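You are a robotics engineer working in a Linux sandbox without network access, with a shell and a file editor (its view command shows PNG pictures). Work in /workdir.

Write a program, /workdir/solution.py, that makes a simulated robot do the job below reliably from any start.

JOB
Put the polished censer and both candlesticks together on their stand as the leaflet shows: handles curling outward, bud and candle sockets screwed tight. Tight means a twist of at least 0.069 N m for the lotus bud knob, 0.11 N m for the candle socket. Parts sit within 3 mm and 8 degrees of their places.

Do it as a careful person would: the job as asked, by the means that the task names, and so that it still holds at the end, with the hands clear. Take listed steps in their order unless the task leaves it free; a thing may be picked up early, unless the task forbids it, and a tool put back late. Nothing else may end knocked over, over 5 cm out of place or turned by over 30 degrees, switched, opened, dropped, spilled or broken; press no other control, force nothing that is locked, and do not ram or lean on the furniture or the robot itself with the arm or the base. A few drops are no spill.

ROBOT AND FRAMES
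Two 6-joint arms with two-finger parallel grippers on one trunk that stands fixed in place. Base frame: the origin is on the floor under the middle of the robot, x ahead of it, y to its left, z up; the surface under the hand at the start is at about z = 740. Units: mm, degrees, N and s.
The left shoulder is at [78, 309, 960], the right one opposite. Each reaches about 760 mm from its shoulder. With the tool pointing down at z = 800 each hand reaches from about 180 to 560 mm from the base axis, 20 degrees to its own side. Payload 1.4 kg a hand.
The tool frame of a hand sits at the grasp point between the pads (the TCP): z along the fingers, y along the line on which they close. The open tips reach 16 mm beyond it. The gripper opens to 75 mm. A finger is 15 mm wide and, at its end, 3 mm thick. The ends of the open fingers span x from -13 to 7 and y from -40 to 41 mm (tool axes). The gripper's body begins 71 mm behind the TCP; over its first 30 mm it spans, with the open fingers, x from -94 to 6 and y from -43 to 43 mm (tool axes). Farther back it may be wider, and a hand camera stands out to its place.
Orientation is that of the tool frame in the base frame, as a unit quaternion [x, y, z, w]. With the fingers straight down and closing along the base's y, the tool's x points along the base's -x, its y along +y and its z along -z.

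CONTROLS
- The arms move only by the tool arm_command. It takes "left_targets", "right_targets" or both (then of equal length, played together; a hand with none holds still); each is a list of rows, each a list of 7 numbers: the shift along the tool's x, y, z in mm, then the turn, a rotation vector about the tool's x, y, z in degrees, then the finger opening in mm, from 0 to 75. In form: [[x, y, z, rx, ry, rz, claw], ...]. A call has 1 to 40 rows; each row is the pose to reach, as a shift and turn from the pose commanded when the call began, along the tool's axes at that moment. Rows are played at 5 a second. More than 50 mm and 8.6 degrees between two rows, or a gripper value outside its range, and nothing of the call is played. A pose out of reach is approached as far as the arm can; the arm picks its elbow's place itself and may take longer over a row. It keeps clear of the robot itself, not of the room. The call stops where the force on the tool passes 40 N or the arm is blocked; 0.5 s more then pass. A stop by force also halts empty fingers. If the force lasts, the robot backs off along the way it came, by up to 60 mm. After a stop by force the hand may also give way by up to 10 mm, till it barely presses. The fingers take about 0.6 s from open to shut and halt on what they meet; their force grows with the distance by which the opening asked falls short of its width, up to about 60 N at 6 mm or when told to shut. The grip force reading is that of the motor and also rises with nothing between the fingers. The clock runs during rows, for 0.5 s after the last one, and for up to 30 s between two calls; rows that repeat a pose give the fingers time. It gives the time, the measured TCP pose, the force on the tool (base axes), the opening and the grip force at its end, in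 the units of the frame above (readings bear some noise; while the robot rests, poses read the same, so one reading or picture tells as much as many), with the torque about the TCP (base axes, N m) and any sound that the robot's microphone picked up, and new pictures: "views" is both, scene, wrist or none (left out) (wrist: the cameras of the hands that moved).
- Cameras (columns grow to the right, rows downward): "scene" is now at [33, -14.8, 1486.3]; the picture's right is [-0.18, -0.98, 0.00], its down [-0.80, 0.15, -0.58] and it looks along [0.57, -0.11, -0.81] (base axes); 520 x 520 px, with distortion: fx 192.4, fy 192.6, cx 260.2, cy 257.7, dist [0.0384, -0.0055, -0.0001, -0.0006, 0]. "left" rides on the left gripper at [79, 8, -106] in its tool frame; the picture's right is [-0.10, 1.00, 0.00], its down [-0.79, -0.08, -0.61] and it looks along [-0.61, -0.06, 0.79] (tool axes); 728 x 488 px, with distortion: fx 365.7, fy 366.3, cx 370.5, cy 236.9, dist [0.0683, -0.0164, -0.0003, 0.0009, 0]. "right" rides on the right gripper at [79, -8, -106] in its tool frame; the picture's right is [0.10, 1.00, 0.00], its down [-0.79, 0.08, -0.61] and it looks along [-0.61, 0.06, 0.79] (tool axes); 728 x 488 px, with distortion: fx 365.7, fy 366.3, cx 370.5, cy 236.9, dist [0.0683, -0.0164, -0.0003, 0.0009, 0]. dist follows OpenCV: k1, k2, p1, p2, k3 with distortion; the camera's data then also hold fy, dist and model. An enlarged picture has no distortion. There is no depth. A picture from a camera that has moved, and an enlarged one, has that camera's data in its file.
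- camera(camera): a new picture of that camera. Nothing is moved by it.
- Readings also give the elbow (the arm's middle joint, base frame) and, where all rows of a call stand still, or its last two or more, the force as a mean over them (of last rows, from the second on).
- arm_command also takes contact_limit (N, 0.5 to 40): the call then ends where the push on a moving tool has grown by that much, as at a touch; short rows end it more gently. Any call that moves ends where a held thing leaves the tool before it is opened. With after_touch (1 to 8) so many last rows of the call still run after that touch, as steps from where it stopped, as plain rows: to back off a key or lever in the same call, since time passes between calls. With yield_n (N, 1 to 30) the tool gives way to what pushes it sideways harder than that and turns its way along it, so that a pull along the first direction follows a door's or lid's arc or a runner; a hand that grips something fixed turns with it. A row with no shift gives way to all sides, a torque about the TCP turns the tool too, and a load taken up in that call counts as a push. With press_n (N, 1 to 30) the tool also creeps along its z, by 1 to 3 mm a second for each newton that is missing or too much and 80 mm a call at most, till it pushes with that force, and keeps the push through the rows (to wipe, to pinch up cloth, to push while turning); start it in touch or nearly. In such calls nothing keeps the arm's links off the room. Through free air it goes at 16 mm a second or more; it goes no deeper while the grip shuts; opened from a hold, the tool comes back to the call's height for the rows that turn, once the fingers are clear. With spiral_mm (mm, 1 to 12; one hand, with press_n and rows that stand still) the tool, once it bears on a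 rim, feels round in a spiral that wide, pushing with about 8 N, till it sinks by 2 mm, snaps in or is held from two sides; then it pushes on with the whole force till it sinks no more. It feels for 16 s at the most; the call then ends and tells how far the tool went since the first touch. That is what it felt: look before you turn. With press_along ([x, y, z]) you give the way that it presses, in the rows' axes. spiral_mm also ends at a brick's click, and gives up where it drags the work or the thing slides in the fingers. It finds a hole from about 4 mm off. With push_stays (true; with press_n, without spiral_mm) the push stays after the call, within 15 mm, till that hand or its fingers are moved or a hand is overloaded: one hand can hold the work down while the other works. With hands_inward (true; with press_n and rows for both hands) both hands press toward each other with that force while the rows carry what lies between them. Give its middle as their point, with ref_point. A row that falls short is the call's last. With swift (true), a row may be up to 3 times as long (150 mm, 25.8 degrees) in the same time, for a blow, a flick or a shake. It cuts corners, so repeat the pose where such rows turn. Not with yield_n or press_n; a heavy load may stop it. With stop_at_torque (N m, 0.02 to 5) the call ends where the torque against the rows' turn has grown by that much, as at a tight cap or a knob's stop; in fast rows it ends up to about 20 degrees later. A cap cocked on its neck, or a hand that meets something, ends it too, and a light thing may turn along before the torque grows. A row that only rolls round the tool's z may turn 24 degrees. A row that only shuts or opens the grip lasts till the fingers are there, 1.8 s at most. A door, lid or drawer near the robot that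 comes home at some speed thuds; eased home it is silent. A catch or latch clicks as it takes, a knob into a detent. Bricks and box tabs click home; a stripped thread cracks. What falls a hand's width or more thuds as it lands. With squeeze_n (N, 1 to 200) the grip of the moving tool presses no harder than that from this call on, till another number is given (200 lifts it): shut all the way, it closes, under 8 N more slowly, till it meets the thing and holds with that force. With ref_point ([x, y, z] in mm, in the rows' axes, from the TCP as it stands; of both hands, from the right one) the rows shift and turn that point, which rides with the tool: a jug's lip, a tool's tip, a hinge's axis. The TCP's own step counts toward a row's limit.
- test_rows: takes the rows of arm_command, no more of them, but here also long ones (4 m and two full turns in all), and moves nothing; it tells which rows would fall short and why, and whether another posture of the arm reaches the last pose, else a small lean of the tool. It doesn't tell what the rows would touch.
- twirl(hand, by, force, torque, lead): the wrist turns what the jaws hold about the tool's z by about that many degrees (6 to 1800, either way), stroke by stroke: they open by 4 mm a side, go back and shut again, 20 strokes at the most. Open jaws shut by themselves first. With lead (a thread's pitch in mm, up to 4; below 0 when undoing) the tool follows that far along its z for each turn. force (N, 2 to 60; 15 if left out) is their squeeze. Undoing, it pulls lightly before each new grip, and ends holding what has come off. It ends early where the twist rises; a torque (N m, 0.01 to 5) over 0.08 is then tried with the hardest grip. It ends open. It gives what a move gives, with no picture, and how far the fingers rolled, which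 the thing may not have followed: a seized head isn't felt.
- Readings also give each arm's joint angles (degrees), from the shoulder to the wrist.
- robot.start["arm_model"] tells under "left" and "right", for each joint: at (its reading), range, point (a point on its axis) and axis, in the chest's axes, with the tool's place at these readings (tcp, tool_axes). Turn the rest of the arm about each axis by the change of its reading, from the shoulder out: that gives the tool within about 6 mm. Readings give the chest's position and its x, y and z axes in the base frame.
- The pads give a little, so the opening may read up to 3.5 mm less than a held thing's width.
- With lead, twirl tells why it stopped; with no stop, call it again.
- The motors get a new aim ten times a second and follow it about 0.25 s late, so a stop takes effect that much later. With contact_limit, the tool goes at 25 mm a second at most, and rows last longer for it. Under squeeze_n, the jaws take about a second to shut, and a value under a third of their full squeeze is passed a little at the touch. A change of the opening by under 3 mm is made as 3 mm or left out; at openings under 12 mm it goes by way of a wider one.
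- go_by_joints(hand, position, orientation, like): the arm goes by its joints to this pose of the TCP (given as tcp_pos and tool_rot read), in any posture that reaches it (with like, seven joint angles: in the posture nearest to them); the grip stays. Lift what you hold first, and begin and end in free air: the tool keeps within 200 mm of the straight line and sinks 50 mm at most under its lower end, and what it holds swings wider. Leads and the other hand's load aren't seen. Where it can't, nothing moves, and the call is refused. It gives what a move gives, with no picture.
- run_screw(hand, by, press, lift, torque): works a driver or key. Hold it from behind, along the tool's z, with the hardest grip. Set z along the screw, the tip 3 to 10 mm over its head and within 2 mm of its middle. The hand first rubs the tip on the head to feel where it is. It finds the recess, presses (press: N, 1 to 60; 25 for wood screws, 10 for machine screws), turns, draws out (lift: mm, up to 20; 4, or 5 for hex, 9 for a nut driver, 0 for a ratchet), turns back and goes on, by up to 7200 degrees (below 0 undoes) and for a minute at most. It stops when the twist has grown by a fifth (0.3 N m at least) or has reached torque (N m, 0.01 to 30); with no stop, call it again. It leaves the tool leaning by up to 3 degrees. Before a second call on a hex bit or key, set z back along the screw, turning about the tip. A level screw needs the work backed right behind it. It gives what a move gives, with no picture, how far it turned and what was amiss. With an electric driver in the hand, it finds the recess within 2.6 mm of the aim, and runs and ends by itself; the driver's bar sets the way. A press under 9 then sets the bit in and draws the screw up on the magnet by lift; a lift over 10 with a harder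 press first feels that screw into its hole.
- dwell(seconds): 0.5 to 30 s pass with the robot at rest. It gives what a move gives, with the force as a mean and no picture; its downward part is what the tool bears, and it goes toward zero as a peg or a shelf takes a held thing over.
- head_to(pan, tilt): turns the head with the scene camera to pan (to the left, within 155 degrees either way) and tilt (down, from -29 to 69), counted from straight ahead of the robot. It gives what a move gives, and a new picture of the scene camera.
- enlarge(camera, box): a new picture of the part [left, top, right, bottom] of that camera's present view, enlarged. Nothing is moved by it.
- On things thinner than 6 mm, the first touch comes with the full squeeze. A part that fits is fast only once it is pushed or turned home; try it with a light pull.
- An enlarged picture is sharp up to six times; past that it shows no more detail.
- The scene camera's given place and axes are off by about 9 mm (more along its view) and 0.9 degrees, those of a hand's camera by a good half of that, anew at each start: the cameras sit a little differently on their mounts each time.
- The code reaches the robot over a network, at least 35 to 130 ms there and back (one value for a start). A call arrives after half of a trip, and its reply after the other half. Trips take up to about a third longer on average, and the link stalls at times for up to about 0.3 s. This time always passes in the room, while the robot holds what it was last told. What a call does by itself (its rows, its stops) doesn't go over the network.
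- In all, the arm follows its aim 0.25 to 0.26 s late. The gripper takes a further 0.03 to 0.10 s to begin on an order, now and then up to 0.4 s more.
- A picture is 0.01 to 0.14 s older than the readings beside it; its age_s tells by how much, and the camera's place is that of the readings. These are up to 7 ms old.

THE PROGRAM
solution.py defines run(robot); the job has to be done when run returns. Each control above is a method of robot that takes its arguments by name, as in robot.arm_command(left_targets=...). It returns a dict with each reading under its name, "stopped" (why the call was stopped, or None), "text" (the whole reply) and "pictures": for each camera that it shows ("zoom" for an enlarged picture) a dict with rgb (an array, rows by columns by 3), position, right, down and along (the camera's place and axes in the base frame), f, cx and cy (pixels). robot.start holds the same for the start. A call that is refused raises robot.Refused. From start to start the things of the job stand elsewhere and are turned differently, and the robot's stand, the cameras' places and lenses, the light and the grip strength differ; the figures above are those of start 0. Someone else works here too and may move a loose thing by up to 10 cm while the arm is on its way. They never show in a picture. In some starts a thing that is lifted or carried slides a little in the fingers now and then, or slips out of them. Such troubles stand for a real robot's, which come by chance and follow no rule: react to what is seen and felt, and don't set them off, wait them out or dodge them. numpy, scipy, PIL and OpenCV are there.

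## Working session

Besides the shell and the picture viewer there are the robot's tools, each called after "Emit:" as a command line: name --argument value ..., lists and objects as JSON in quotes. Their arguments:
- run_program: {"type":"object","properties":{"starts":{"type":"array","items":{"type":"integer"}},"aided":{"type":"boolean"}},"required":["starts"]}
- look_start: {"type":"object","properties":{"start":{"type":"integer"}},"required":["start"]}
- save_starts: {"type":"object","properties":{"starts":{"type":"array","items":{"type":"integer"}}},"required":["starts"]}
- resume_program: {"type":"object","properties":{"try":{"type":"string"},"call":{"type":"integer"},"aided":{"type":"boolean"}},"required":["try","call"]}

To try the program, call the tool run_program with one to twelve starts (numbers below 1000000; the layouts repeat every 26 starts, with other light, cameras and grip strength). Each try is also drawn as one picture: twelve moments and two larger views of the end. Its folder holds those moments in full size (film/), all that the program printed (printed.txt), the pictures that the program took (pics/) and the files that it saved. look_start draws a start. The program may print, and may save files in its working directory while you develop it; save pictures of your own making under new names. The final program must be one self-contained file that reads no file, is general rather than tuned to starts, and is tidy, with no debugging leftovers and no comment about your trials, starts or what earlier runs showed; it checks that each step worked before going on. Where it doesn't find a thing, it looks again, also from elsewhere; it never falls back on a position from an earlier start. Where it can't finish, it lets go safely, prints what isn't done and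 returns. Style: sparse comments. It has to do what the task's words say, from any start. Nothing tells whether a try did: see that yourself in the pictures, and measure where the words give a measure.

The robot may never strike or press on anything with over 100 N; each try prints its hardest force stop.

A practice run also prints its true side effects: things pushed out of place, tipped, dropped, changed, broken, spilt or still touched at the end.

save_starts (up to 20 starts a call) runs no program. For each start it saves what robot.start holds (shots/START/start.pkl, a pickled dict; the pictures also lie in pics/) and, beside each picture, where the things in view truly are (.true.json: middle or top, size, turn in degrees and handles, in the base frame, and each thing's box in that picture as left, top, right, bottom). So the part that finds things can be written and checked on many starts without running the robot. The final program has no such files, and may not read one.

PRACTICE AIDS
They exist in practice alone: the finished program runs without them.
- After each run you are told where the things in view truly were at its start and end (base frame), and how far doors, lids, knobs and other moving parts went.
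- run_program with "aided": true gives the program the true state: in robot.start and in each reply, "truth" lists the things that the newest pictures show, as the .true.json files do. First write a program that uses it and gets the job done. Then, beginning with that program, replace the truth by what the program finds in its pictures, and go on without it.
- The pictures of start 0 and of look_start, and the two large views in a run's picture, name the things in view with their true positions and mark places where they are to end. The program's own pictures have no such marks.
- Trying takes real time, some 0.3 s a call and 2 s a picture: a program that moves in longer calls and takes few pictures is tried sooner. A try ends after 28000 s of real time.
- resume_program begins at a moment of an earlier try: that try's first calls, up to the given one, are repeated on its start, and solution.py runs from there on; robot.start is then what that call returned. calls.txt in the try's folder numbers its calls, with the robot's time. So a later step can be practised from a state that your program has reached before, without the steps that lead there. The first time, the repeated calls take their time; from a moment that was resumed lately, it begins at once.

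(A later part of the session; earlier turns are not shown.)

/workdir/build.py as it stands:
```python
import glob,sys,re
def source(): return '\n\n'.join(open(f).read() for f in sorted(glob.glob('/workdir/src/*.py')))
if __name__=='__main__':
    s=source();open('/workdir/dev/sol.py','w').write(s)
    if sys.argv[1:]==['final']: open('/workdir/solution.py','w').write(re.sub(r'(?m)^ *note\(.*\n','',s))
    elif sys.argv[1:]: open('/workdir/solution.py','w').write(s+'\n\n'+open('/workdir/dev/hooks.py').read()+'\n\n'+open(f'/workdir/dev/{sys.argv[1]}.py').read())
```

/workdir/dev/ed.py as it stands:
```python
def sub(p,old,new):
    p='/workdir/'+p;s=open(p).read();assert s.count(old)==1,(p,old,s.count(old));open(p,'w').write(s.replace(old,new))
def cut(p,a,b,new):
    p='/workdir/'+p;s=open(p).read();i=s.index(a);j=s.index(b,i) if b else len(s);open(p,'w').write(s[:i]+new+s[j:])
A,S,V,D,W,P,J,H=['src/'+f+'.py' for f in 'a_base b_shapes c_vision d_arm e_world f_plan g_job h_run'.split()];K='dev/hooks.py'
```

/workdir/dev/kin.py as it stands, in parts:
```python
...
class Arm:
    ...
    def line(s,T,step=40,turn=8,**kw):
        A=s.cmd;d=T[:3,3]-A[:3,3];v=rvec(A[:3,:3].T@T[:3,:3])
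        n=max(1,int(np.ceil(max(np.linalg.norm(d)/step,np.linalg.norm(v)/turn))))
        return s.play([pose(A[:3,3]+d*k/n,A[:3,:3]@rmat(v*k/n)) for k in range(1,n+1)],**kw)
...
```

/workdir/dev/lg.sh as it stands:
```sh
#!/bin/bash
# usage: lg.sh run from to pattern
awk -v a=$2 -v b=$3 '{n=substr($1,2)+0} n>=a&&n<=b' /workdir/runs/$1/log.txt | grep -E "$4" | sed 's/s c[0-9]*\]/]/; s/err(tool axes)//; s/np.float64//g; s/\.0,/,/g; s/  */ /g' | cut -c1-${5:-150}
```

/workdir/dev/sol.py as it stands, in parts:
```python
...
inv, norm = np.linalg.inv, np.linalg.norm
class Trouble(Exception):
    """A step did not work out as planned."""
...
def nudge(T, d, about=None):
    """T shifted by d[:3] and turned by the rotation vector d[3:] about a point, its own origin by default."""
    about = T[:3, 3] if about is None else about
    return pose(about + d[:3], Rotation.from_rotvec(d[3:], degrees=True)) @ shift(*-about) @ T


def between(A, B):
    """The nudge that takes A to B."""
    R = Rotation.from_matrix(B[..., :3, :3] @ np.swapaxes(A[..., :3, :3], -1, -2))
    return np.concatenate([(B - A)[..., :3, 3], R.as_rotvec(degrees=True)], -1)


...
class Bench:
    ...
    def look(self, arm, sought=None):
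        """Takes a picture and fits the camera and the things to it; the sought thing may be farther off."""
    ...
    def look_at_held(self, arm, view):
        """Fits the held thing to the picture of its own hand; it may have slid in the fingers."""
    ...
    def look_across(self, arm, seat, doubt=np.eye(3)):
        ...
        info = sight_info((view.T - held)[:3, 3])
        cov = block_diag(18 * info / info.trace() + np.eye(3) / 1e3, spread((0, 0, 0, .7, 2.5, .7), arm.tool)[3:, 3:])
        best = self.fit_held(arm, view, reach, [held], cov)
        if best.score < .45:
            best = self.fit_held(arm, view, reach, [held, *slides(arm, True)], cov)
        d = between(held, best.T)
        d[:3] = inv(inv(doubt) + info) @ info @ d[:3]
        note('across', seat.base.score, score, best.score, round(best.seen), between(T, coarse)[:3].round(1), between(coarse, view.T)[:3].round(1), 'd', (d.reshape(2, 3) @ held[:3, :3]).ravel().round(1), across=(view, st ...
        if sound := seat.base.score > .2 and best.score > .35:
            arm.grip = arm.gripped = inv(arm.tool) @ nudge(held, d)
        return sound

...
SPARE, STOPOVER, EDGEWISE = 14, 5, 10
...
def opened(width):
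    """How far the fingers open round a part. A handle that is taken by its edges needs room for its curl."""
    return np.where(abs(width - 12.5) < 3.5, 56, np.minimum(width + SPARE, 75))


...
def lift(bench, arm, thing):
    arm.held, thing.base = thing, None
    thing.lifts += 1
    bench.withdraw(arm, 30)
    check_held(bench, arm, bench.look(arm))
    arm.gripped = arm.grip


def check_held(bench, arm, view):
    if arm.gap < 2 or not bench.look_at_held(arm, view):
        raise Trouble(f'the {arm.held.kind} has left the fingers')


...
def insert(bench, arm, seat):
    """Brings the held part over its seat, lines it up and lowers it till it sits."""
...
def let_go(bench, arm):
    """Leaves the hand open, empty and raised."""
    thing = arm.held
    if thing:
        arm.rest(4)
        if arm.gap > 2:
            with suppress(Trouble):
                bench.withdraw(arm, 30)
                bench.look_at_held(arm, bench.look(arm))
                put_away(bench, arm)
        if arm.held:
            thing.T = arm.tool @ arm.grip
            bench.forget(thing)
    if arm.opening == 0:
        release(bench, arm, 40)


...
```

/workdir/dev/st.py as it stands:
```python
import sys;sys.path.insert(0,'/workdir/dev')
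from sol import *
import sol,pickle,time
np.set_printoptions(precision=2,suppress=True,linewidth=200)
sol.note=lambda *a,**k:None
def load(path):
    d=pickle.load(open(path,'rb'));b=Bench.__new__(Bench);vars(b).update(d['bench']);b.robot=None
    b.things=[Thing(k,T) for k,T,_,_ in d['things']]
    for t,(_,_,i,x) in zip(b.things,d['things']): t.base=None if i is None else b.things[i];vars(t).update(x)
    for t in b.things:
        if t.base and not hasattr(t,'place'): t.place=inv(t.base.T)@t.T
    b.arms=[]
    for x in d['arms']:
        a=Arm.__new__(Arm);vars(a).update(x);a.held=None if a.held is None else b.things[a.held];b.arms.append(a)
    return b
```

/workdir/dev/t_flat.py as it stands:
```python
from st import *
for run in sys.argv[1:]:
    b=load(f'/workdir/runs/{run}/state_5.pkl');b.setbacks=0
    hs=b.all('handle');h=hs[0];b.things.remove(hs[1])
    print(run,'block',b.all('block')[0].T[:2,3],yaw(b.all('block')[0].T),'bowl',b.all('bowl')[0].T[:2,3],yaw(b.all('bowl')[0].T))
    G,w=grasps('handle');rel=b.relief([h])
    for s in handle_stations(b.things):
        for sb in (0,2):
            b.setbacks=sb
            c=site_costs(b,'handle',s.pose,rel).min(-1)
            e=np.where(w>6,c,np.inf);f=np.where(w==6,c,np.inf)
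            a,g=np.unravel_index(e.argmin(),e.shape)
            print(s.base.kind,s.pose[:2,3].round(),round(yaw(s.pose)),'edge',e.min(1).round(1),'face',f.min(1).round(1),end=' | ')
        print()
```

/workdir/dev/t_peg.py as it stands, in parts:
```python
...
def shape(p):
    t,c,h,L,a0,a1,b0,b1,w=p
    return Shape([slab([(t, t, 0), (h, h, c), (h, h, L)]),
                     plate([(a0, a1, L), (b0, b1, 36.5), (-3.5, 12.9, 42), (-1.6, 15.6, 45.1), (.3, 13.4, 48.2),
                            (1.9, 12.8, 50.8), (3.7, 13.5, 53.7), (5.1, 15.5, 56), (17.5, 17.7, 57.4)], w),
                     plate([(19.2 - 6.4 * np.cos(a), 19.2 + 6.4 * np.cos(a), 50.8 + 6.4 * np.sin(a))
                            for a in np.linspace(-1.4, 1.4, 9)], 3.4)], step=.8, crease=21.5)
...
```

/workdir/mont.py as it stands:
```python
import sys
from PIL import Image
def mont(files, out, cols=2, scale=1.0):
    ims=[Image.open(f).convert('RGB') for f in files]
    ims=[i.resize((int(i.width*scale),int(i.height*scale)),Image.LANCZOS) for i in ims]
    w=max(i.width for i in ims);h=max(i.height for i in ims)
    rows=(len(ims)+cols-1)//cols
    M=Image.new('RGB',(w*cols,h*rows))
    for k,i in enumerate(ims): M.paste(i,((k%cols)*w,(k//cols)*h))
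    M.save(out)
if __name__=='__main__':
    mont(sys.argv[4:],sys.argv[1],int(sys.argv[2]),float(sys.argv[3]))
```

```bash
cd /workdir && dev/lg.sh 047_start13 570 625 "look|TROUBLE|held|surv|bring" 170; python mont.py /tmp/m.jpg 2 0.8 runs/047_start2/o0072.jpg runs/047_start2/o0154.jpg runs/047_start13/o0582.jpg runs/047_start13/o0600.jpg; sed -n 1,326p src/c_vision.py
```

```text
[570 1006] look left True d [-0.1 0.1 -0.4 -0. 0. -0. ] stan0.79/0.9 hand0.61/0.6 bowl0.61/0.4 foot0.76/1.0
[570 1006] held foot gap 5.3 [-0.3 -0.3 -0.2] tilt 1 1
[572 1008] look left True d [ 0.1 0. 0.3 -0. 0. -0. ] stan0.77/0.9 hand0.62/0.6 bowl0.62/0.2 foot0.82/1.0
[572 1008] held foot gap 5.3 [-0.5 0.1 -0.3] tilt 1 1
[579 1018] look left True d [-0.1 -0. -0.7 0.1 -0.1 0. ] stan0.76/1.0 hand0.71/0.5 foot0.73/1.0 foot0.68/0.8
[579 1018] bring foot left 5.39 [ 366.08 -285.95 794.25] False
[582 1023] look left True d [-0.5 0.9 -1.7 0.3 0.3 0.3] dish0.71/0.7 stem0.78/1.0 sock0.69/1.0 foot0.49/0.0
[582 1023] TROUBLE the foot is not where it was [([448, 55, 812.0], -7, 0), ([365, -276, 794.0], 139, 0)]
[596 1037] survey gone [] new ['foot'] missing []
[596 1037] bring foot left 5.59 [ 366.12 -285.03 794.25] False
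[600 1050] look left True d [ 0.2 0.1 0.1 -0. -0.1 0. ] dish0.72/0.7 stem0.78/1.0 foot0.50/0.0
[600 1050] TROUBLE the foot is not where it was [([448, 55, 812.0], -7, 0), ([365, -276, 794.0], 139, 0)]
[614 1064] survey gone [] new ['foot'] missing []
[614 1064] bring foot right 7.02 [ 365.89 -285.14 794.25] True
[617 1076] look right True d [ 0.2 -0.3 0.4 0.1 -0.3 -0.1] stan0.77/0.4 bloc0.78/0.8 dish0.70/0.7 stem0.73/0.9 foot0.75/0.9 foot0.77/0.7
[619 1081] look right True d [ 0.4 0.2 0.2 0. -0.1 0. ] stan0.78/0.8 stem0.83/1.0 foot0.79/0.6
[622 1084] look right True d [ 0. -0.1 -0.2 -0. -0. -0. ] stan0.76/0.6 stem0.86/1.0 foot0.80/0.5
[625 1087] look right True d [-0.6 0.2 -0.8 -0. 0.2 0.1] stan0.81/0.5 dish0.66/0.7 stem0.81/1.0 foot0.83/0.9
[625 1087] held foot gap 4.9 [-0.6 -0.1 0.3] tilt 0 0
# ---------------------------------------------------------------- pictures

def camera_pose(pic):
    return pose(pic['position'], Rotation.from_matrix(np.c_[pic['right'], pic['down'], pic['along']]))


def stitch(pics):
    """One picture out of enlargements that share their viewpoint."""
    f = min(p['f'] for p in pics)
    ends = np.array([(np.array([(0, 0), p['rgb'].shape[1::-1]]) - (p['cx'], p['cy'])) / p['f'] for p in pics])
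    lo, hi = ends[:, 0].min(0), ends[:, 1].max(0)
    size, centre = tuple(int(v) for v in (hi - lo) * f), -lo * f
    total = 0
    for p in pics:
        k = f / p['f']
        ramps = [np.minimum(np.arange(n) + 1, n - np.arange(n)).clip(0, 30) for n in p['rgb'].shape[:2]]
        weight = np.minimum.outer(*ramps)[..., None] ** 2
        place = np.array([[k, 0, centre[0] - k * p['cx']], [0, k, centre[1] - k * p['cy']]])
        total = total + cv2.warpAffine(np.dstack([p['rgb'] * weight, weight]).astype(np.float32), place, size)
    rgb = (total[..., :3] / np.maximum(total[..., 3:], 1e-3)).round().astype(np.uint8)
    return dict(pics[0], rgb=rgb, f=f, cx=centre[0], cy=centre[1])


class View:
    """A picture without distortion and the pose T of its camera."""

    def __init__(self, pic, T=None):
        self.rgb, self.f, self.c = pic['rgb'], pic['f'], np.array([pic['cx'], pic['cy']])
        if 'dist' in pic:
            K, plain = (np.array([[self.f, 0, self.c[0]], [0, fy, self.c[1]], [0, 0, 1]]) for fy in (pic['fy'], self.f))
            self.rgb = cv2.undistort(self.rgb, K, np.array(pic['dist']), None, plain)
        self.T = camera_pose(pic) if T is None else T
        self.size = np.array(self.rgb.shape[1::-1])
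        self.valid = cv2.erode(self.rgb.any(2).astype(np.uint8), np.ones((9, 9)), borderValue=0) > 0
        self._levels, self._masks = {}, None

    def level(self, blur):
        if blur not in self._levels:
            self._levels[blur] = np.log(cv2.GaussianBlur(self.rgb.astype(np.float32), (0, 0), blur) + 25)
        return self._levels[blur]

    def mask(self, colour):
        if self._masks is None:
            L = np.log(cv2.GaussianBlur(self.rgb.astype(np.float32), (0, 0), 1) + 6)
            red, warm = L[..., 0] - L[..., 1], L[..., 1] - L[..., 2]
            blue = (red + warm < -.12) & (warm < 0)
            if blue.mean() > .05:
                red = red - np.clip(np.median(red[blue]) + .15, -.08, .08)
                warm = warm - np.clip(np.median(warm[blue]) + .13, -.08, .08)
            brass = (warm > .28 + .8 * np.maximum(red, 0)) & (red > -.15)
            masks = dict(table=(red + warm < -.13) & (warm < 0), brass=brass, wood=(red > .17) & (warm < .1 + .9 * red))
            masks['paper'] = ~masks['table'] & ~masks['wood'] & (L[..., 1] > 4.3)
            self._masks = {k: cv2.morphologyEx(m.astype(np.uint8), cv2.MORPH_CLOSE, np.ones((3, 3)))
                           for k, m in masks.items()}
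        return self._masks[colour]

    def local(self, X):
        return (X - self.T[:3, 3]) @ self.T[:3, :3]

    def project(self, X):
        X = self.local(X)
        return self.f * X[..., :2] / np.maximum(X[..., 2:], 1) + self.c

    def on_level(self, u, height):
        ray = self.T[:3, :3] @ np.r_[(u - self.c) / self.f, 1]
        return self.T[:3, 3] + ray * (height - self.T[2, 3]) / min(ray[2], -1e-3)

    def paint(self, image, body, origin=0, scale=1, value=1):
        for L in body.shape.solids:
            X = apply(body.T, L)
            if self.local(X)[..., 2].min() > 10:
                u = np.round(((self.project(X) - origin + .5) / scale - .5) * 16).astype(np.int32)
                for j in range(len(L) - 1):
                    cv2.fillConvexPoly(image, cv2.convexHull(u[j:j + 2].reshape(-1, 2)), value, shift=4)
        return image


def read_at(image, u):
    u = u.astype(np.float32).reshape(len(u), -1, 2)
    return cv2.remap(image, u[..., 0], u[..., 1], cv2.INTER_LINEAR, borderMode=cv2.BORDER_REPLICATE)


# ---------------------------------------------------------------- fitting shapes to pictures

Outline = namedtuple('Outline', 'X u normal rim spacing')


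def outline(view, body, blockers, most=400, border=0):
    """Points on the body's visible edges, with their pixels and outward normals in the picture."""
    shape, eye = body.shape, view.T[:3, 3]
    toward = (eye - body.T[:3, 3]) @ body.T[:3, :3] - shape.points
    a, b = (np.einsum('ij,ij->i', face, toward) > 0 for face in (shape.face_a, shape.face_b))
    k = np.flatnonzero((a != b) | (a & shape.sharp))
    X = apply(body.T, shape.points[k])
    u = view.project(X)
    keep = (view.local(X)[:, 2] > 20) & (u > -border).all(1) & (u < view.size - 1 + border).all(1)
    if not border:
        keep[keep] = view.valid[tuple(u[keep].astype(int).T[::-1])]
    stride = 1 + keep.sum() // (2 * most)
    k, X = k[keep][::stride], X[keep][::stride]
    sight = unit(body.centre - eye)
    for other in blockers:
        off = other.centre - eye
        if len(k) and norm(np.cross(off, sight)) < other.shape.radius + shape.radius * 1.3:
            keep = ~other.shape.hides(other.T, X, eye)
            k, X = k[keep], X[keep]
    u, R = view.project(X), .1 * body.T[:3, :3].T
    along = view.project(X + shape.tangent[k] @ R) - u
    normal = unit(along[:, ::-1] * [1, -1])
    outward = view.project(X + (shape.face_a + shape.face_b)[k] @ R) - u
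    normal *= np.where((outward * normal).sum(1) < 0, -1, 1)[:, None]
    keep = norm(along, axis=1) * view.local(X)[:, 2] / view.f > .025
    spacing = norm(along, axis=1) * 10 * shape.length[k] * stride
    return Outline(X[keep], u[keep], normal[keep], ((a != b) & shape.tinted)[k][keep], spacing[keep])


def edges(view, line, reach):
    """Offsets along each normal, and how much each looks like an edge."""
    step = max(1, round(reach / 16))
    d = np.arange(-np.ceil(reach / step) - 2, np.ceil(reach / step) + 3) * step
    aside = line.normal[:, ::-1] * [-1.5 * step, 1.5 * step]
    rays = [read_at(view.level(.8 * step), (line.u + s * aside)[:, None] + line.normal[:, None] * d[:, None])
            for s in (-1, 0, 1)]
    mean = sum(rays) / 3
    slope = norm(mean[:, 2:] - mean[:, :-2], axis=2)
    a, b, c = slope[:, :-2], slope[:, 1:-1], slope[:, 2:]
    peak = (b > a) & (b >= c) & (b > .025)
    clean = np.maximum(b - .7 * norm(rays[2] - rays[0], axis=2)[:, 2:-2], 0) ** 2
    offset = d[2:-2] + peak * step * .5 * (a - c) / np.minimum(a - 2 * b + c, -1e-9)
    return offset, peak * clean / (clean + .06 ** 2)


def pixel_rates(view, line, about):
    X = view.local(line.X)
    g = np.c_[line.normal, -(line.normal * X[:, :2]).sum(1) / X[:, 2]] * view.f / X[:, 2:] @ view.T[:3, :3].T
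    return np.c_[g, np.radians(np.cross(line.X - about, g))]


def fit(view, bodies, others=(), camera=None, reach=(12, 6, 3)):
    """Moves the free bodies, and the camera if it has a covariance, so that the outlines meet the edges."""
    free = [b for b in bodies if b.cov is not None]
    prior = block_diag(*[inv(c) for c in [np.eye(6) * 1e-9 if camera is None else camera] + [b.cov for b in free]])
    total, H = np.zeros(len(prior)), prior
    for px in reach:
        data = {}
        for body in bodies:
            body.score = body.seen = 0
            line = outline(view, body, [*bodies, *others])
            if len(line.u) >= 8:
                J = np.zeros((len(line.u), len(prior)))
                J[:, :6] = -pixel_rates(view, line, view.T[:3, 3])
                for i, mover in enumerate(free, 1):
                    if mover in body.chain():
                        J[:, 6 * i:6 * i + 6] = pixel_rates(view, line, mover.T[:3, 3])
                data[body] = (*edges(view, line, px), J, np.minimum(line.spacing / 60, .1), line)
        if not data:
            break
        offset, strength, J, share = (np.concatenate([row[i] for row in data.values()]) for i in range(4))
        d = np.zeros(len(prior))
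        for s in np.geomspace(px / 2, max(px / 6, .6), 8):
            miss = offset - (J @ d)[:, None]
            p = strength * np.exp(-.5 * (miss / s) ** 2)
            p *= share[:, None] / (p.sum(1, keepdims=True) + .15) / s ** 2
            H = (J.T * p.sum(1)) @ J + prior
            d = d + np.linalg.solve(H, J.T @ (p * miss).sum(1) - prior @ (total + d))
        total += d
        for body, (offset, strength, J, share, line) in data.items():
            hit = (strength * np.exp(-.5 * (offset - (J @ d)[:, None]) ** 2)).max(1)
            body.score, body.seen = np.average(hit, weights=line.spacing), line.spacing.sum()
            if body.shape.colour and line.rim.any():
                sides = read_at(view.mask(body.shape.colour), line.u[:, None] + line.normal[:, None] * [[-4], [4]])
                body.fill, body.contrast = sides[line.rim, 0].mean(), (sides[line.rim] @ [1., -1.]).mean()
        view.T = nudge(view.T, d[:6])
        pivots = {b: b.T[:3, 3] for b in free}
        for body in bodies:
            for mover in body.chain():
                if mover in pivots:
                    body.T = nudge(body.T, d[6:].reshape(-1, 6)[free.index(mover)], pivots[mover])
    return inv(H)


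def search(view, bodies, others, cov, about, rng):
    """The common nudge of the bodies, within its covariance, that lays them best over their colours."""
    lines = {b: outline(view, b, [b, *others], 60, view.f * .2) for b in bodies}
    mean, scatter, info = np.zeros(6), 1.5 * cov, inv(cov)
    for n, blur in ((2500, 6), (800, 5), (500, 3), (400, 2), (400, 2)):
        blur *= view.f / 365
        d = rng.multivariate_normal(mean, scatter, n)
        R = Rotation.from_rotvec(d[:, 3:], degrees=True).as_matrix()
        soft = {c: cv2.GaussianBlur((view.mask(c) * view.valid).astype(np.float32), (0, 0), blur)
                for c in {b.shape.colour for b in bodies}}
        score = -np.einsum('ni,ij,nj->n', d, info, d)
        for body, line in lines.items():
            if line.rim.any():
                u = view.project((line.X[line.rim] - about) @ R.transpose(0, 2, 1) + (about + d[:, :3])[:, None])
                step = line.normal[line.rim] * blur
                gain = read_at(soft[body.shape.colour], u - step) - read_at(soft[body.shape.colour], u + step)
                gain *= ((u > blur * 3) & (u < view.size - blur * 3)).all(2)
                score += gain @ line.spacing[line.rim] * 365 / view.f
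        elite = d[np.argsort(-score)[:12]]
        mean, scatter = elite[0], (elite - elite[0]).T @ (elite - elite[0]) / 24 + scatter * .08
    return mean


# ---------------------------------------------------------------- finding things

def level_cov(lateral, turning):
    return spread([lateral, lateral, .001, .001, .001, turning])


def ways_to_rest(kind):
    upright = [0] if kind in ROUND else np.arange(0, 360 if kind == 'leaflet' else 180, 10)
    ways = [] if kind == 'handle' else [rz(upright)]
    ways += [rz([0] if kind in ROUND and tilt(T) > 170 else np.arange(0, 360, 20)) @ T for T in FALLEN.get(kind, ())]
    return ways


def judge(view, thing, others, blob):
    """Fits a guessed thing and rates it by its edges and by how well it covers its blob."""
    px = view.f / view.local(thing.centre)[2]
    thing.cov = level_cov(8, 12)
    fit(view, [thing], others, reach=np.array([.25, .1, 0, 0]) * px * min(thing.shape.radius, 60) + 3)
    stamp = view.paint(np.zeros_like(blob), thing) * view.valid
    shared, own, whole = (cv2.countNonZero(m) for m in (stamp & blob, stamp, blob))
    thing.rating = .5 * thing.score + shared / max(own, 1) * (shared / whole) ** .7
    return thing


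def guesses(view, kind, spot, votes, floor):
    """The placings of a kind of thing near a pixel that gather the most votes."""
    shape = SHAPES[kind]
    spot = view.on_level(spot, floor + min(shape.mid[2], 25))
    px = view.f / view.local(spot)[2]
    scale = max(1, round(px * shape.radius / 22))
    half = int(px * shape.radius / scale * 1.15) + 2
    corner = np.round(view.project(spot)) - 2 * half * scale
    place = np.array([[1, 0, -corner[0]], [0, 1, -corner[1]]])
    window = cv2.resize(cv2.warpAffine(votes, place, (4 * half * scale,) * 2), (4 * half,) * 2,
                        interpolation=cv2.INTER_AREA)
    for way in ways_to_rest(kind):
        found = []
        for R in way:
            thing = Thing(kind, resting(kind, R @ shift(*-shape.mid), floor))
            thing.T = shift(*(view.on_level(view.project(spot), thing.centre[2]) - thing.centre)) @ thing.T
            stamp = view.paint(np.zeros((2 * half,) * 2, np.float32), thing, corner + half * scale, scale)
            _, gain, _, at = cv2.minMaxLoc(cv2.matchTemplate(window, stamp, cv2.TM_CCORR))
            u = view.project(thing.centre) + (np.array(at) - half) * scale
            thing.T = shift(*(view.on_level(u, thing.centre[2]) - thing.centre)) @ thing.T
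            found.append((gain * scale ** 2, thing))
        yield from sorted(found, key=lambda pair: -pair[0])[:4]


def find(view, known, others=()):
    """Things that the picture shows and that are missing from the known ones."""
    blue = cv2.morphologyEx(view.mask('table'), cv2.MORPH_OPEN, np.ones((15, 15)))
    if not blue.any():
        return []
    top = cv2.fillConvexPoly(np.zeros_like(blue), cv2.convexHull(cv2.findNonZero(blue)), 1)
    have = list(known)
    for colour in 'paper', 'wood':
        have += lying_about(view, have, others, colour, top, TABLE)
    for least in .62, .62:
        have += seated(view, have, others, least)
        have += lying_about(view, have, others, 'brass', top, TABLE)
    have += seated(view, have, others, .42)
    for wood in [t for t in have if t.shape.colour == 'wood']:
        top = cv2.dilate(view.paint(np.zeros_like(blue), wood), np.ones((41, 41)))
        have += [t for t in lying_about(view, have, others, 'brass', top, TABLE + wood.shape.hi[2])
                 if (abs(apply(inv(wood.T), t.centre)) < wood.shape.hi)[:2].all()]
    return have[len(known):]


def lying_about(view, known, others, colour, region, floor):
    """Missing things of one colour that rest on a level surface within a region of the picture."""
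    slots = [k for k in (NEEDED - Counter(t.kind for t in known)).elements() if SHAPES[k].colour == colour]
    if not slots:
        return []
    taken = np.zeros_like(region)
    for body in [*others] + [t for t in known if t.shape.colour in (colour, 'paper')]:
        view.paint(taken, body)
    free = region * view.valid * (1 - cv2.dilate(taken, np.ones((7, 7))))
    mask = view.mask(colour) * free
    against = (free * (1. - mask) * np.where(view.mask('table'), 1, .2)).astype(np.float32)
    mask = cv2.morphologyEx(cv2.morphologyEx(mask, cv2.MORPH_OPEN, np.ones((4, 4))), cv2.MORPH_CLOSE, np.ones((7, 7)))
    n, labels, stats, spots = cv2.connectedComponentsWithStats(mask)
    rows, found = [], []
    for i in range(1, n):
        area, px = stats[i, 4], view.f / view.local(view.on_level(spots[i], floor))[2]
        if area > {'brass': 150, 'wood': 2000, 'paper': 8000}[colour] * px ** 2:
            blob = (labels == i).astype(np.uint8)
            options = [pair for k in set(slots) for pair in guesses(view, k, spots[i], blob - against, floor)]
            least = max(.6 * max(gain for gain, _ in options), .2 * area)
            rated = [judge(view, t, [*known, *others], blob) for gain, t in options if gain > least]
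            rows.append({t.kind: t for t in sorted(rated, key=lambda t: t.rating)})
    worth = np.array([[max(row[k].rating - .75, 0) ** 2 if k in row else 0 for k in slots] for row in rows])
    for i, j in zip(*linear_sum_assignment(worth, maximize=True)) if rows else ():
        if worth[i, j] and not any(overlap(rows[i][slots[j]], t) for t in known + found if t.kind != 'leaflet'):
            found.append(rows[i][slots[j]])
    return found


def overlap(a, b):
    if norm(a.centre - b.centre) > a.shape.radius + b.shape.radius:
        return False
    inside = [apply(inv(q.T) @ p.T, p.shape.rough) for p, q in ((a, b), (b, a))]
    return any(((X > q.shape.lo + 1) & (X < q.shape.hi - 1)).all(1).mean() > .25 for X, q in zip(inside, (b, a)))


def seated(view, known, others, least):
    """Missing parts that the picture shows on their seats, or in the block."""
    have = list(known)
    for kind in STEPS:
        for _ in range(NEEDED[kind] - sum(t.kind == kind for t in have)):
            options = []
            for seat in handle_stations(have) if kind == 'handle' else open_seats(have, kind):
                for height in ((0, 4) if kind in SCREWED else (0,)) if not occupant(have, seat) else ():
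                    thing = Thing(kind, seat.pose)
                    thing.sit(seat.base, seat.T @ shift(z=height))
                    thing.cov = level_cov(1, 2)
                    fit(view, [thing], [*have, *others], reach=(4, 3))
                    thing.rating = (thing.score + .5 * thing.contrast) * (thing.seen > 60)
                    options.append(thing)
            best = max(options, key=lambda t: t.rating, default=None)
            if best and best.rating > (least if kind in SCREWED else max(least, .55)):
                have.append(best)
    return have[len(known):]
```

View /tmp/m.jpg

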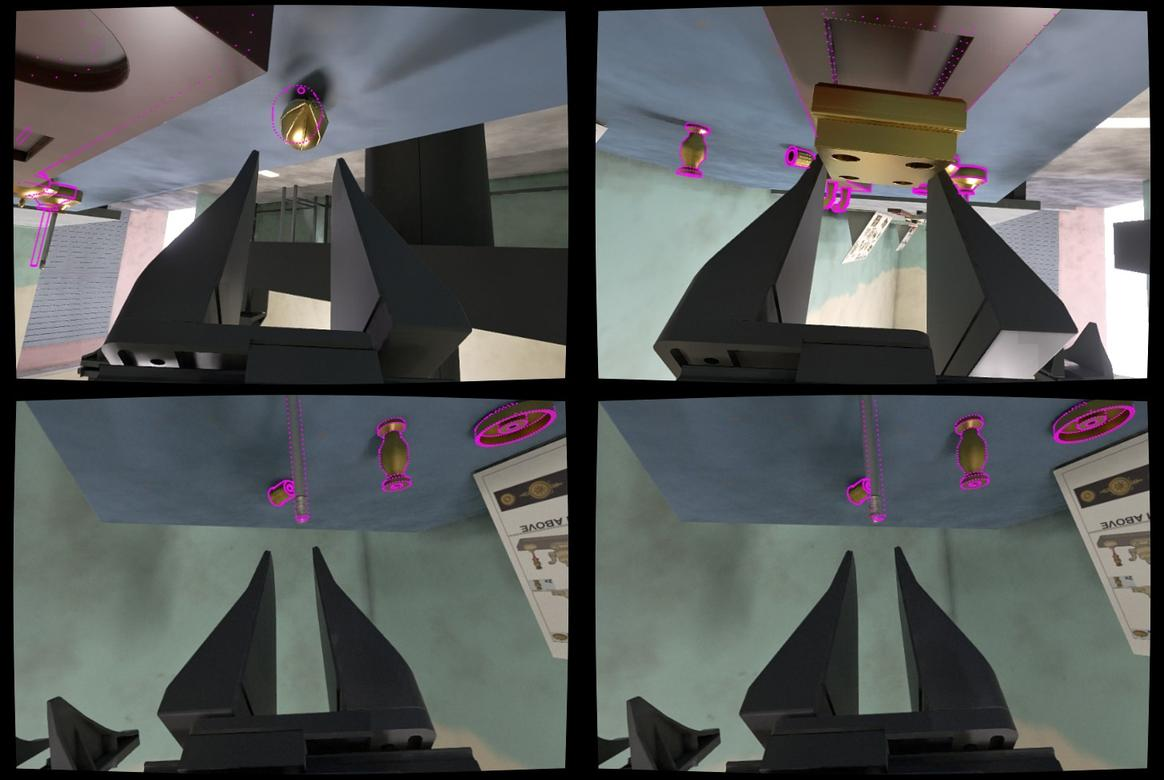

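```bash
cd /workdir && python - <<'E'
import sys;sys.path.insert(0,'dev')
from ed import *
sub(W,"""        if sound := seat.base.score > .2 and best.score > .35:
            arm.grip = arm.gripped = inv(arm.tool) @ nudge(held, d)""","""        if sound := (score > .35 or seat.base.score > .2) and best.score > .35:
            arm.grip = inv(arm.tool) @ nudge(held, d)""")
sub(J,"""        check_held(bench, arm, bench.look(arm))
        if norm(between(planned""","""        bench.look_at_held(arm, bench.look(arm))
        if arm.gap < 2:
            raise Trouble(f'the {thing.kind} has left the fingers')
        if norm(between(planned""")
sub(P,"np.minimum(width + SPARE, 75))","np.minimum(width + np.minimum(SPARE, 1.5 * width), 75))")
sub(V,"""            if body.shape.colour and line.rim.any():""","""            body.contrast = body.score
            if body.shape.colour and line.rim.any():""")
E
grep -n "\.fill" src/*.py; OPENBLAS_NUM_THREADS=1 python build.py x1; cd dev; OPENBLAS_NUM_THREADS=1 python t_flat.py 047_start2 047_start5 | grep bowl
```

```text
src/b_shapes.py:69:                    cv2.fillPoly(layer, [np.round(ring * 16).astype(np.int32)], int(not hole), shift=4)
src/c_vision.py:74:                    cv2.fillConvexPoly(image, cv2.convexHull(u[j:j + 2].reshape(-1, 2)), value, shift=4)
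src/c_vision.py:173:                body.fill, body.contrast = sides[line.rim, 0].mean(), (sides[line.rim] @ [1., -1.]).mean()
src/c_vision.py:259:    top = cv2.fillConvexPoly(np.zeros_like(blue), cv2.convexHull(cv2.findNonZero(blue)), 1)
047_start2 block [600.47 421.83] 94.96563338668123 bowl [436.78  61.61] 72.78416803244785
bowl [450. 104.] 73 edge [inf inf] face [0.7 2.6] | bowl [450. 104.] 73 edge [inf inf] face [0.9 3.3] | 
bowl [450. 104.] 163 edge [14.2  inf] face [inf inf] | bowl [450. 104.] 163 edge [14.7  inf] face [17.1 21.3] | 
bowl [450. 104.] -107 edge [inf inf] face [0.9 inf] | bowl [450. 104.] -107 edge [inf inf] face [1.1 inf] | 
bowl [450. 104.] -17 edge [14.2  inf] face [inf 8.2] | bowl [450. 104.] -17 edge [14.7  inf] face [17.   8.2] | 
bowl [424.  20.] -107 edge [inf inf] face [0.4 0.1] | bowl [424.  20.] -107 edge [inf inf] face [0.7 0.4] | 
bowl [424.  20.] -17 edge [ inf 12.5] face [inf inf] | bowl [424.  20.] -17 edge [ inf 12.6] face [17.4 18.1] | 
bowl [424.  20.] 73 edge [inf inf] face [0.4 0.3] | bowl [424.  20.] 73 edge [inf inf] face [0.8 0.8] | 
bowl [424.  20.] 163 edge [ inf 12.5] face [2.3 2.7] | bowl [424.  20.] 163 edge [ inf 13.3] face [2.7 3.1] | 
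047_start5 block [604.34 279.87] 79.38155316587138 bowl [377.19 159.37] 83.73426785700165
bowl [382. 203.] 84 edge [inf inf] face [0.7 inf] | bowl [382. 203.] 84 edge [inf inf] face [ 1. inf] | 
bowl [382. 203.] 174 edge [16.3  inf] face [2.6 inf] | bowl [382. 203.] 174 edge [16.8  inf] face [ 3. inf] | 
bowl [382. 203.] -96 edge [inf inf] face [0.9 inf] | bowl [382. 203.] -96 edge [inf inf] face [1.3 inf] | 
bowl [382. 203.] -6 edge [16.3  inf] face [inf inf] | bowl [382. 203.] -6 edge [16.7  inf] face [17.1  inf] | 
bowl [372. 116.] -96 edge [inf inf] face [0.4 0.4] | bowl [372. 116.] -96 edge [inf inf] face [0.4 0.9] | 
bowl [372. 116.] -6 edge [ inf 12.5] face [2.5 3.5] | bowl [372. 116.] -6 edge [ inf 13.2] face [3.2 4.1] | 
bowl [372. 116.] 84 edge [inf inf] face [0.4 0.4] | bowl [372. 116.] 84 edge [inf inf] face [0.6 0.9] | 
bowl [372. 116.] 174 edge [ inf 12.5] face [2.1 3.5] | bowl [372. 116.] 174 edge [inf 13.] face [2.3 4. ] | 
```

```bash
cd /workdir && python - <<'E'
import sys;sys.path.insert(0,'dev')
from ed import *
sub(V,"""                body.fill, body.contrast = sides[line.rim, 0].mean(), (sides[line.rim] @ [1., -1.]).mean()""","""                body.contrast = (sides[line.rim] @ [1., -1.]).mean()""")
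E
grep -rn "\.fill\b" dev/hooks.py src; OPENBLAS_NUM_THREADS=1 python build.py x1
```

```text
(no output)
```

Emit:
run_program --starts '[16,17,18,19]'

```text
start 16: the program ran to its end; ended at 1827 s after 1084 calls; force stops 0; side effects: none; picture: runs/048_start16/film.png
truly, at the start (base frame, mm): altar stand middle [481.0, 94.0, 752.0], turned -89.0 degrees; censer plinth middle [354.0, 189.0, 751.0], turned -19.0 degrees; censer bowl middle [428.0, -290.0, 774.0], turned -91.0 degrees; censer lid middle [343.0, 9.0, 758.0], turned -42.0 degrees; candlestick foot middle [597.0, 174.0, 794.0], turned 146.0 degrees; candlestick stem middle [453.0, 530.0, 767.0], turned 25.0 degrees; wax dish middle [351.0, 360.0, 746.0], turned -177.0 degrees; candlestick foot middle [587.0, -20.0, 794.0], turned 83.0 degrees; candlestick stem middle [283.0, -259.0, 767.0], turned -72.0 degrees; wax dish middle [302.0, -163.0, 746.0], turned -118.0 degrees; lotus bud knob middle [382.0, -162.0, 750.0], turned 166.0 degrees; candle socket middle [624.0, 280.0, 751.0], turned -100.0 degrees; candle socket middle [336.0, -73.0, 751.0], turned -162.0 degrees; handle block middle [630.0, 423.0, 751.0], turned -67.0 degrees
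truly, at the end (base frame, mm): altar stand middle [481.0, 94.0, 752.0], turned -89.0 degrees; censer plinth middle [481.0, 94.0, 769.0], turned -90.0 degrees; censer bowl middle [481.0, 95.0, 807.0], turned -90.0 degrees; censer lid middle [480.0, 96.0, 854.0], turned 108.0 degrees; censer handle middle [482.0, 149.0, 843.0], turned 89.0 degrees; candlestick foot middle [482.0, -20.0, 812.0], turned -158.0 degrees; candlestick stem middle [479.0, 210.0, 819.0], turned 37.0 degrees; wax dish middle [479.0, 210.0, 853.0], turned -152.0 degrees; censer handle middle [480.0, 41.0, 843.0], turned -90.0 degrees; candlestick foot middle [479.0, 210.0, 812.0], turned -175.0 degrees; candlestick stem middle [482.0, -20.0, 819.0], turned -48.0 degrees; wax dish middle [482.0, -20.0, 853.0], turned -57.0 degrees; lotus bud knob middle [480.0, 96.0, 879.0], turned 29.0 degrees; candle socket middle [479.0, 210.0, 872.0], turned 113.0 degrees; candle socket middle [482.0, -20.0, 872.0], turned -62.0 degrees
the left arm stopped in row 5 (left hand): the held thing left the tool; the commanded pose is now the measured one
no handle is within reach
no handle is within reach
The set is assembled.

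start 17: the program ran to its end; ended at 1764 s after 1015 calls; force stops 0; side effects: none; picture: runs/048_start17/film.png
truly, at the start (base frame, mm): altar stand middle [518.0, 66.0, 752.0], turned -114.0 degrees; censer plinth middle [427.0, -158.0, 751.0], turned -49.0 degrees; censer bowl middle [549.0, -388.0, 774.0], turned 74.0 degrees; censer lid middle [325.0, 109.0, 758.0], turned -175.0 degrees; censer handle middle [595.0, 405.0, 779.0], turned 22.0 degrees; candlestick foot middle [371.0, 400.0, 794.0], turned 92.0 degrees; candlestick stem middle [507.0, 264.0, 767.0], turned 158.0 degrees; wax dish middle [334.0, 271.0, 746.0], turned -18.0 degrees; censer handle middle [617.0, 353.0, 779.0], turned 22.0 degrees; candlestick foot middle [667.0, -192.0, 794.0], turned -160.0 degrees; candlestick stem middle [296.0, -199.0, 767.0], turned -74.0 degrees; wax dish middle [421.0, -417.0, 746.0], turned -156.0 degrees; candle socket middle [282.0, 186.0, 751.0], turned 34.0 degrees; candle socket middle [461.0, -289.0, 751.0], turned 10.0 degrees; handle block middle [597.0, 375.0, 751.0], turned -68.0 degrees
truly, at the end (base frame, mm): altar stand middle [431.0, 57.0, 752.0], turned -120.0 degrees; censer plinth middle [431.0, 57.0, 769.0], turned 59.0 degrees; censer bowl middle [431.0, 57.0, 807.0], turned 57.0 degrees; censer lid middle [431.0, 58.0, 854.0], turned 89.0 degrees; censer handle middle [402.0, 12.0, 843.0], turned -122.0 degrees; candlestick foot middle [371.0, -43.0, 812.0], turned 146.0 degrees; candlestick stem middle [372.0, -43.0, 819.0], turned -162.0 degrees; wax dish middle [489.0, 156.0, 853.0], turned 60.0 degrees; censer handle middle [460.0, 102.0, 843.0], turned 57.0 degrees; candlestick foot middle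 [488.0, 156.0, 812.0], turned -98.0 degrees; candlestick stem middle [489.0, 156.0, 819.0], turned 48.0 degrees; wax dish middle [372.0, -43.0, 853.0], turned -11.0 degrees; lotus bud knob middle [431.0, 58.0, 879.0], turned 50.0 degrees; candle socket middle [488.0, 156.0, 872.0], turned -159.0 degrees; candle socket middle [371.0, -43.0, 872.0], turned 173.0 degrees
the bud is not where it was
the bud has left the fingers
the bud does not come tight
the bud does not come tight
The set is assembled.

start 18: the program ran to its end; ended at 1411 s after 846 calls; force stops 0; side effects: none; picture: runs/048_start18/film.png
truly, at the start (base frame, mm): altar stand middle [402.0, -1.0, 752.0], turned -88.0 degrees; censer plinth middle [545.0, -231.0, 751.0], turned 172.0 degrees; censer bowl middle [570.0, -469.0, 774.0], turned 114.0 degrees; censer lid middle [241.0, 25.0, 758.0], turned 40.0 degrees; censer handle middle [493.0, 284.0, 779.0], turned -12.0 degrees; candlestick foot middle [479.0, 387.0, 794.0], turned -166.0 degrees; candlestick stem middle [329.0, 359.0, 767.0], turned -177.0 degrees; wax dish middle [568.0, 41.0, 746.0], turned -164.0 degrees; censer handle middle [482.0, 229.0, 779.0], turned -12.0 degrees; candlestick foot middle [414.0, -460.0, 794.0], turned 131.0 degrees; candlestick stem middle [440.0, -294.0, 767.0], turned 64.0 degrees; wax dish middle [525.0, -340.0, 746.0], turned 23.0 degrees; lotus bud knob middle [595.0, -171.0, 750.0], turned 12.0 degrees; candle socket middle [670.0, 283.0, 751.0], turned 57.0 degrees; candle socket middle [484.0, -157.0, 751.0], turned 78.0 degrees; handle block middle [478.0, 258.0, 751.0], turned -102.0 degrees
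truly, at the end (base frame, mm): altar stand middle [402.0, -1.0, 752.0], turned -88.0 degrees; censer plinth middle [402.0, -1.0, 769.0], turned -89.0 degrees; censer bowl middle [402.0, 0.0, 807.0], turned 89.0 degrees; censer lid middle [401.0, 0.0, 854.0], turned 81.0 degrees; censer handle middle [402.0, 53.0, 843.0], turned 90.0 degrees; candlestick foot middle [398.0, 115.0, 812.0], turned -143.0 degrees; candlestick stem middle [398.0, 115.0, 819.0], turned -165.0 degrees; wax dish middle [398.0, 115.0, 853.0], turned -96.0 degrees; censer handle middle [401.0, -54.0, 843.0], turned -90.0 degrees; candlestick foot middle [404.0, -115.0, 812.0], turned -90.0 degrees; candlestick stem middle [404.0, -115.0, 819.0], turned 162.0 degrees; wax dish middle [404.0, -115.0, 853.0], turned 135.0 degrees; lotus bud knob middle [401.0, 0.0, 879.0], turned 82.0 degrees; candle socket middle [398.0, 115.0, 872.0], turned -163.0 degrees; candle socket middle [404.0, -115.0, 872.0], turned -102.0 degrees; handle block middle [477.0, 258.0, 751.0], turned -102.0 degrees
The set is assembled.

start 19: the program ran to its end; ended at 1546 s after 954 calls; force stops 0; side effects: none; picture: runs/048_start19/film.png
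truly, at the start (base frame, mm): altar stand middle [491.0, -120.0, 752.0], turned -94.0 degrees; censer plinth middle [422.0, 105.0, 751.0], turned 93.0 degrees; censer bowl middle [624.0, -310.0, 774.0], turned -62.0 degrees; censer lid middle [324.0, 14.0, 758.0], turned 67.0 degrees; censer handle middle [572.0, 227.0, 779.0], turned 3.0 degrees; candlestick foot middle [606.0, -68.0, 794.0], turned -18.0 degrees; candlestick stem middle [642.0, 373.0, 767.0], turned 65.0 degrees; wax dish middle [451.0, 354.0, 746.0], turned -15.0 degrees; censer handle middle [575.0, 171.0, 779.0], turned 3.0 degrees; candlestick foot middle [677.0, -162.0, 794.0], turned -23.0 degrees; candlestick stem middle [336.0, -265.0, 767.0], turned 115.0 degrees; wax dish middle [370.0, -141.0, 746.0], turned -74.0 degrees; lotus bud knob middle [397.0, -393.0, 750.0], turned -30.0 degrees; candle socket middle [604.0, 2.0, 751.0], turned 110.0 degrees; candle socket middle [393.0, -305.0, 751.0], turned -90.0 degrees; handle block middle [563.0, 199.0, 751.0], turned -87.0 degrees
truly, at the end (base frame, mm): altar stand middle [393.0, 95.0, 752.0], turned -108.0 degrees; censer plinth middle [392.0, 95.0, 769.0], turned 72.0 degrees; censer bowl middle [392.0, 95.0, 807.0], turned 70.0 degrees; censer lid middle [391.0, 95.0, 854.0], turned -179.0 degrees; censer handle middle [374.0, 45.0, 843.0], turned -109.0 degrees; candlestick foot middle [356.0, -14.0, 812.0], turned 55.0 degrees; candlestick stem middle [429.0, 205.0, 819.0], turned 105.0 degrees; wax dish middle [356.0, -15.0, 853.0], turned -2.0 degrees; censer handle middle [410.0, 145.0, 843.0], turned 70.0 degrees; candlestick foot middle [429.0, 205.0, 812.0], turned 29.0 degrees; wax dish middle [429.0, 205.0,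 853.0], turned 42.0 degrees; lotus bud knob middle [391.0, 95.0, 879.0], turned -125.0 degrees; candle socket middle [429.0, 205.0, 872.0], turned 20.0 degrees; candle socket middle [356.0, -14.0, 872.0], turned -97.0 degrees
the handle is not between the fingers
The set is assembled.
```

```bash
cd /workdir; dev/lg.sh 048_start17 0 620 "bring|TROUBLE|DONE|entry|seated|TEXT|survey g|set down|picked|twist|held bud" 140 | head -130
```

```text
[15 12] survey gone [] new ['leaf', 'bloc', 'stan', 'hand', 'hand', 'foot', 'bud', 'bowl', 'stem', 'sock', 'plin', 'dish', 'foot', 'dish', '
[43 56] bring stand left 8.99 [526.69 71.18 752.5 ] True
[56 88] picked stand [ 1.31 -0.67 0.31 0.47 -0.05 0.19] 51.30 52
[65 100] set down [-1.33 0.27 -0.53 0.41 0.38 0.04] 0 0 0.01 [440. 60. 740.]
[79 110] survey gone [] new [] missing []
[79 110] bring plinth right 0.86 [ 436.95 -153.43 751. ] False
[88 124] picked plinth [-0.18 0.41 0.87 -0.12 0.53 0.11] 47.40 48
[103 144] entry [-0.7 -1.28 -3.74 -0.6 0.42 -0.15]
[104 144] entry [-0.18 -0.61 -3.32 -0.52 0.44 0.04]
[107 148] seated [ 0. 0.16 -1.15 0. 0.09 -0.02]
[111 152] DONE plinth 0.80 0.82 []
[111 152] bring bowl right 0.96 [ 560.79 -383.76 774.4 ] False
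[119 164] picked bowl [-1.04 -0.23 1.76 -0.1 0.87 -0.2 ] 53.10 54
[130 179] entry [-0.82 -0.59 -3.09 -0.31 0.44 0.03]
[131 179] entry [-0.29 -0.46 -2.74 -0.46 0.41 0.13]
[134 183] seated [ 0.24 -0.73 -1.19 -0.14 -0.09 0.09]
[138 188] DONE bowl 0.61 0.50 []
[138 188] bring lid left 0.04 [332.55 114.25 758.3 ] False
[150 209] picked lid [-0.45 0.51 -0.09 0.33 0.61 0.06] 54.30 56
[166 230] entry [-0.56 0.33 -4.93 0.72 0.96 -0.16]
[167 230] entry [-0.31 -0.16 -4.97 0.47 0.89 -0.23]
[170 234] seated [ 1.48 -0.99 -0.63 -0.05 -0.03 0.29]
[174 238] DONE lid 0.61 0.45 []
[174 238] bring bud right 13.66 [ 675.87 -289.23 750.7 ] True
[181 255] TROUBLE the bud is not where it was []
[194 264] survey gone [] new [] missing []
[194 264] bring bud right 16.77 [ 675.32 -289.06 750.7 ] True
[203 283] picked bud [ 4.47 -1.53 8.24 0.48 -0.9 0.19] 19.80 21.00
[205 284] held bud gap 19.8 None tilt 90 None
[205 284] TROUBLE the bud has left the fingers []
[210 290] held bud gap 19.8 None tilt 89 None
[213 296] held bud gap 19.8 None tilt 10 None
[216 301] set down [-2.59 -1.7 -1.85 0.22 0.17 -0.49] 0 1 5.49 [ 570. -300. 740.]
[230 314] survey gone [('bud', (0.07), (0.03))] new ['bud'] missing []
[230 314] bring bud right 2.00 [ 566.34 -287.42 755.8 ] False
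[240 330] picked bud [-0.48 -0.46 1.34 0.36 0.18 0.08] 19.80 21.00
[242 331] held bud gap 19.8 None tilt 1 None
[245 337] held bud gap 19.8 None tilt 0 None
[247 339] held bud gap 19.8 None tilt 0 None
[253 346] held bud gap 19.8 None tilt 0 None
[255 349] entry [-0.84 -0.37 -5.53 -0.52 0.93 0.71]
[256 349] held bud gap 19.8 None tilt 1 None
[256 349] entry [ 0.23 0.23 -5.15 -0.43 0.97 0.12]
[261 364] twist 1 154 11.30 0.04 9.70 [-2.4 -1. -4.8]
[266 376] twist 2 308 11.30 0.02 10.10 [-1.3 -2. -5. ]
[271 389] twist 3 462 11.30 0.03 10.30 [-1.6 -1.3 -4. ]
[276 401] twist 4 616 11.30 0.02 9.30 [-1. -1.7 -4.9]
[281 414] twist 5 770 11.30 0.05 8.60 [-1.9 -0.3 -4. ]
[286 426] twist 6 924 11.30 0.05 8.50 [-2.1 -2.2 -5. ]
[291 439] twist 7 1078 11.30 0.05 11.20 [-0.1 -1.4 -3.1]
[296 451] twist 8 1232 11.30 0.04 10.20 [-1.4 -1.7 -4.5]
[301 464] twist 9 1386 11.30 0.06 8.40 [-2.3 -1.3 -7.5]
[306 476] twist 10 1540 11.30 0.09 10.10 [-0.3 -1.8 -5.2]
[311 489] twist 11 1694 11.30 0.08 9.00 [-0.8 -1.3 -3.9]
[316 501] twist 12 1848 11.30 0.09 10.00 [-0.1 -2. -4.9]
[321 514] twist 13 2002 11.30 0.07 10.70 [-0.3 -1.5 -4. ]
[326 526] twist 14 2156 11.30 0.15 10.60 [-1.9 -1. -3.5]
[331 539] twist 15 2310 11.30 0.12 9.20 [-1.6 -0.9 -4.2]
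[336 551] twist 16 2464 11.30 0.12 11.80 [-3.3 -0.2 -5.1]
[341 564] twist 17 2618 11.30 0.15 9.50 [-1.9 -1.3 -3.5]
[346 576] twist 18 2772 11.30 0.17 8.80 [-1.5 -1.1 -3.8]
[351 589] twist 19 2926 11.30 0.17 9.30 [-3.4 -0.1 -4.5]
[356 601] twist 20 3080 11.30 0.17 10.10 [-2.8 -0.7 -4.8]
[361 613] twist 21 3234 11.30 0.14 9.50 [-3.3 -0.1 -5.4]
[366 626] twist 22 3388 11.30 0.15 9.30 [-2.5 -0.9 -4.8]
[371 638] twist 23 3542 11.30 0.12 10.10 [-3.9 0.2 -3. ]
[372 640] TROUBLE the bud does not come tight []
[388 653] survey gone [] new [] missing []
[388 653] bring bud left 21.10 [438.71 60.95 880. ] False
[396 675] picked bud [ 0.06 -0.63 0.46 0.57 0.48 -0.24] 19.80 21.00
[401 689] twist 24 3696 10.90 0.18 9.90 [-1. 2.4 -3.6]
[406 702] twist 25 3850 10.90 0.15 9.40 [-1.2 2.6 -4.9]
[411 714] twist 26 4004 10.90 0.20 10.60 [-0.1 2.9 -3.3]
[416 727] twist 27 4158 10.90 0.15 9.40 [-1.3 1.4 -6. ]
[421 739] twist 28 4312 10.90 0.17 8.60 [-0.7 3.2 -4.3]
[426 751] twist 29 4466 10.90 0.17 9.80 [-1.2 2.5 -3.6]
[431 764] twist 30 4620 10.90 0.17 10.30 [-0.5 4. -3.3]
[436 776] twist 31 4774 10.90 0.10 10.30 [-1.6 2.1 -4.7]
[437 778] TROUBLE the bud does not come tight []
[453 793] survey gone [] new [] missing []
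[453 793] bring bud left 19.64 [439.05 61.14 880. ] False
[461 814] picked bud [ 0.24 0.59 -0.15 0.59 0.93 -0.16] 19.80 21.00
[466 829] twist 32 4928 18.73 0.24 16.70 [-2.4 1.7 -8. ]
[471 841] twist 33 5082 18.73 0.24 15.40 [-2.1 1.3 -8. ]
[476 847] DONE bud 0.53 0.54 []
[476 847] bring handle left 2.41 [602.24 411.4 778.4 ] False
[486 865] picked handle [-0.22 0.29 -3.18 -0.13 0.68 2.13] 5.40 6
[520 916] entry [-0.93 0.54 -8.79 0.34 0.36 -0.06]
[521 916] entry [-0.09 0.12 -8.35 0.13 0.28 -0.21]
[524 920] seated [ 0.54 -0.72 0.29 -0.1 0.13 0.08]
[528 924] DONE handle 0.68 0.95 []
[528 924] bring handle left 3.26 [624.45 361.63 778.4 ] False
[538 944] picked handle [-0.45 -0.36 0.84 -0.48 0.81 1.04] 5.70 6
[562 978] entry [-0.69 0.58 -5.7 -0.12 0.6 0.12]
[563 978] entry [-0.07 0.85 -5.33 0.65 -0.04 0.08]
[566 983] seated [-0.2 0.17 0.31 0.18 0.14 -0.23]
[570 987] DONE handle 0.65 0.96 []
[570 987] bring foot left 0.29 [377.22 406.9 794.25] False
[581 1009] picked foot [-0.09 -0.04 0.21 -0.29 0.86 -0.12] 5.40 6
[592 1028] entry [-0.36 0.17 -3.95 0.49 0.59 0.38]
[593 1028] entry [-0.64 0.9 -4.2 0.29 0.15 -0.08]
[596 1032] seated [ 0.02 -0.32 -0.5 -0.02 -0.02 -0.1 ]
[600 1037] DONE foot 0.74 0.72 []
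[600 1037] bring foot right 10.04 [ 678.88 -187.24 794.25] False
[613 1064] picked foot [ 0.08 -0.85 -0.79 0.26 0.06 0.32] 5.40 6
```

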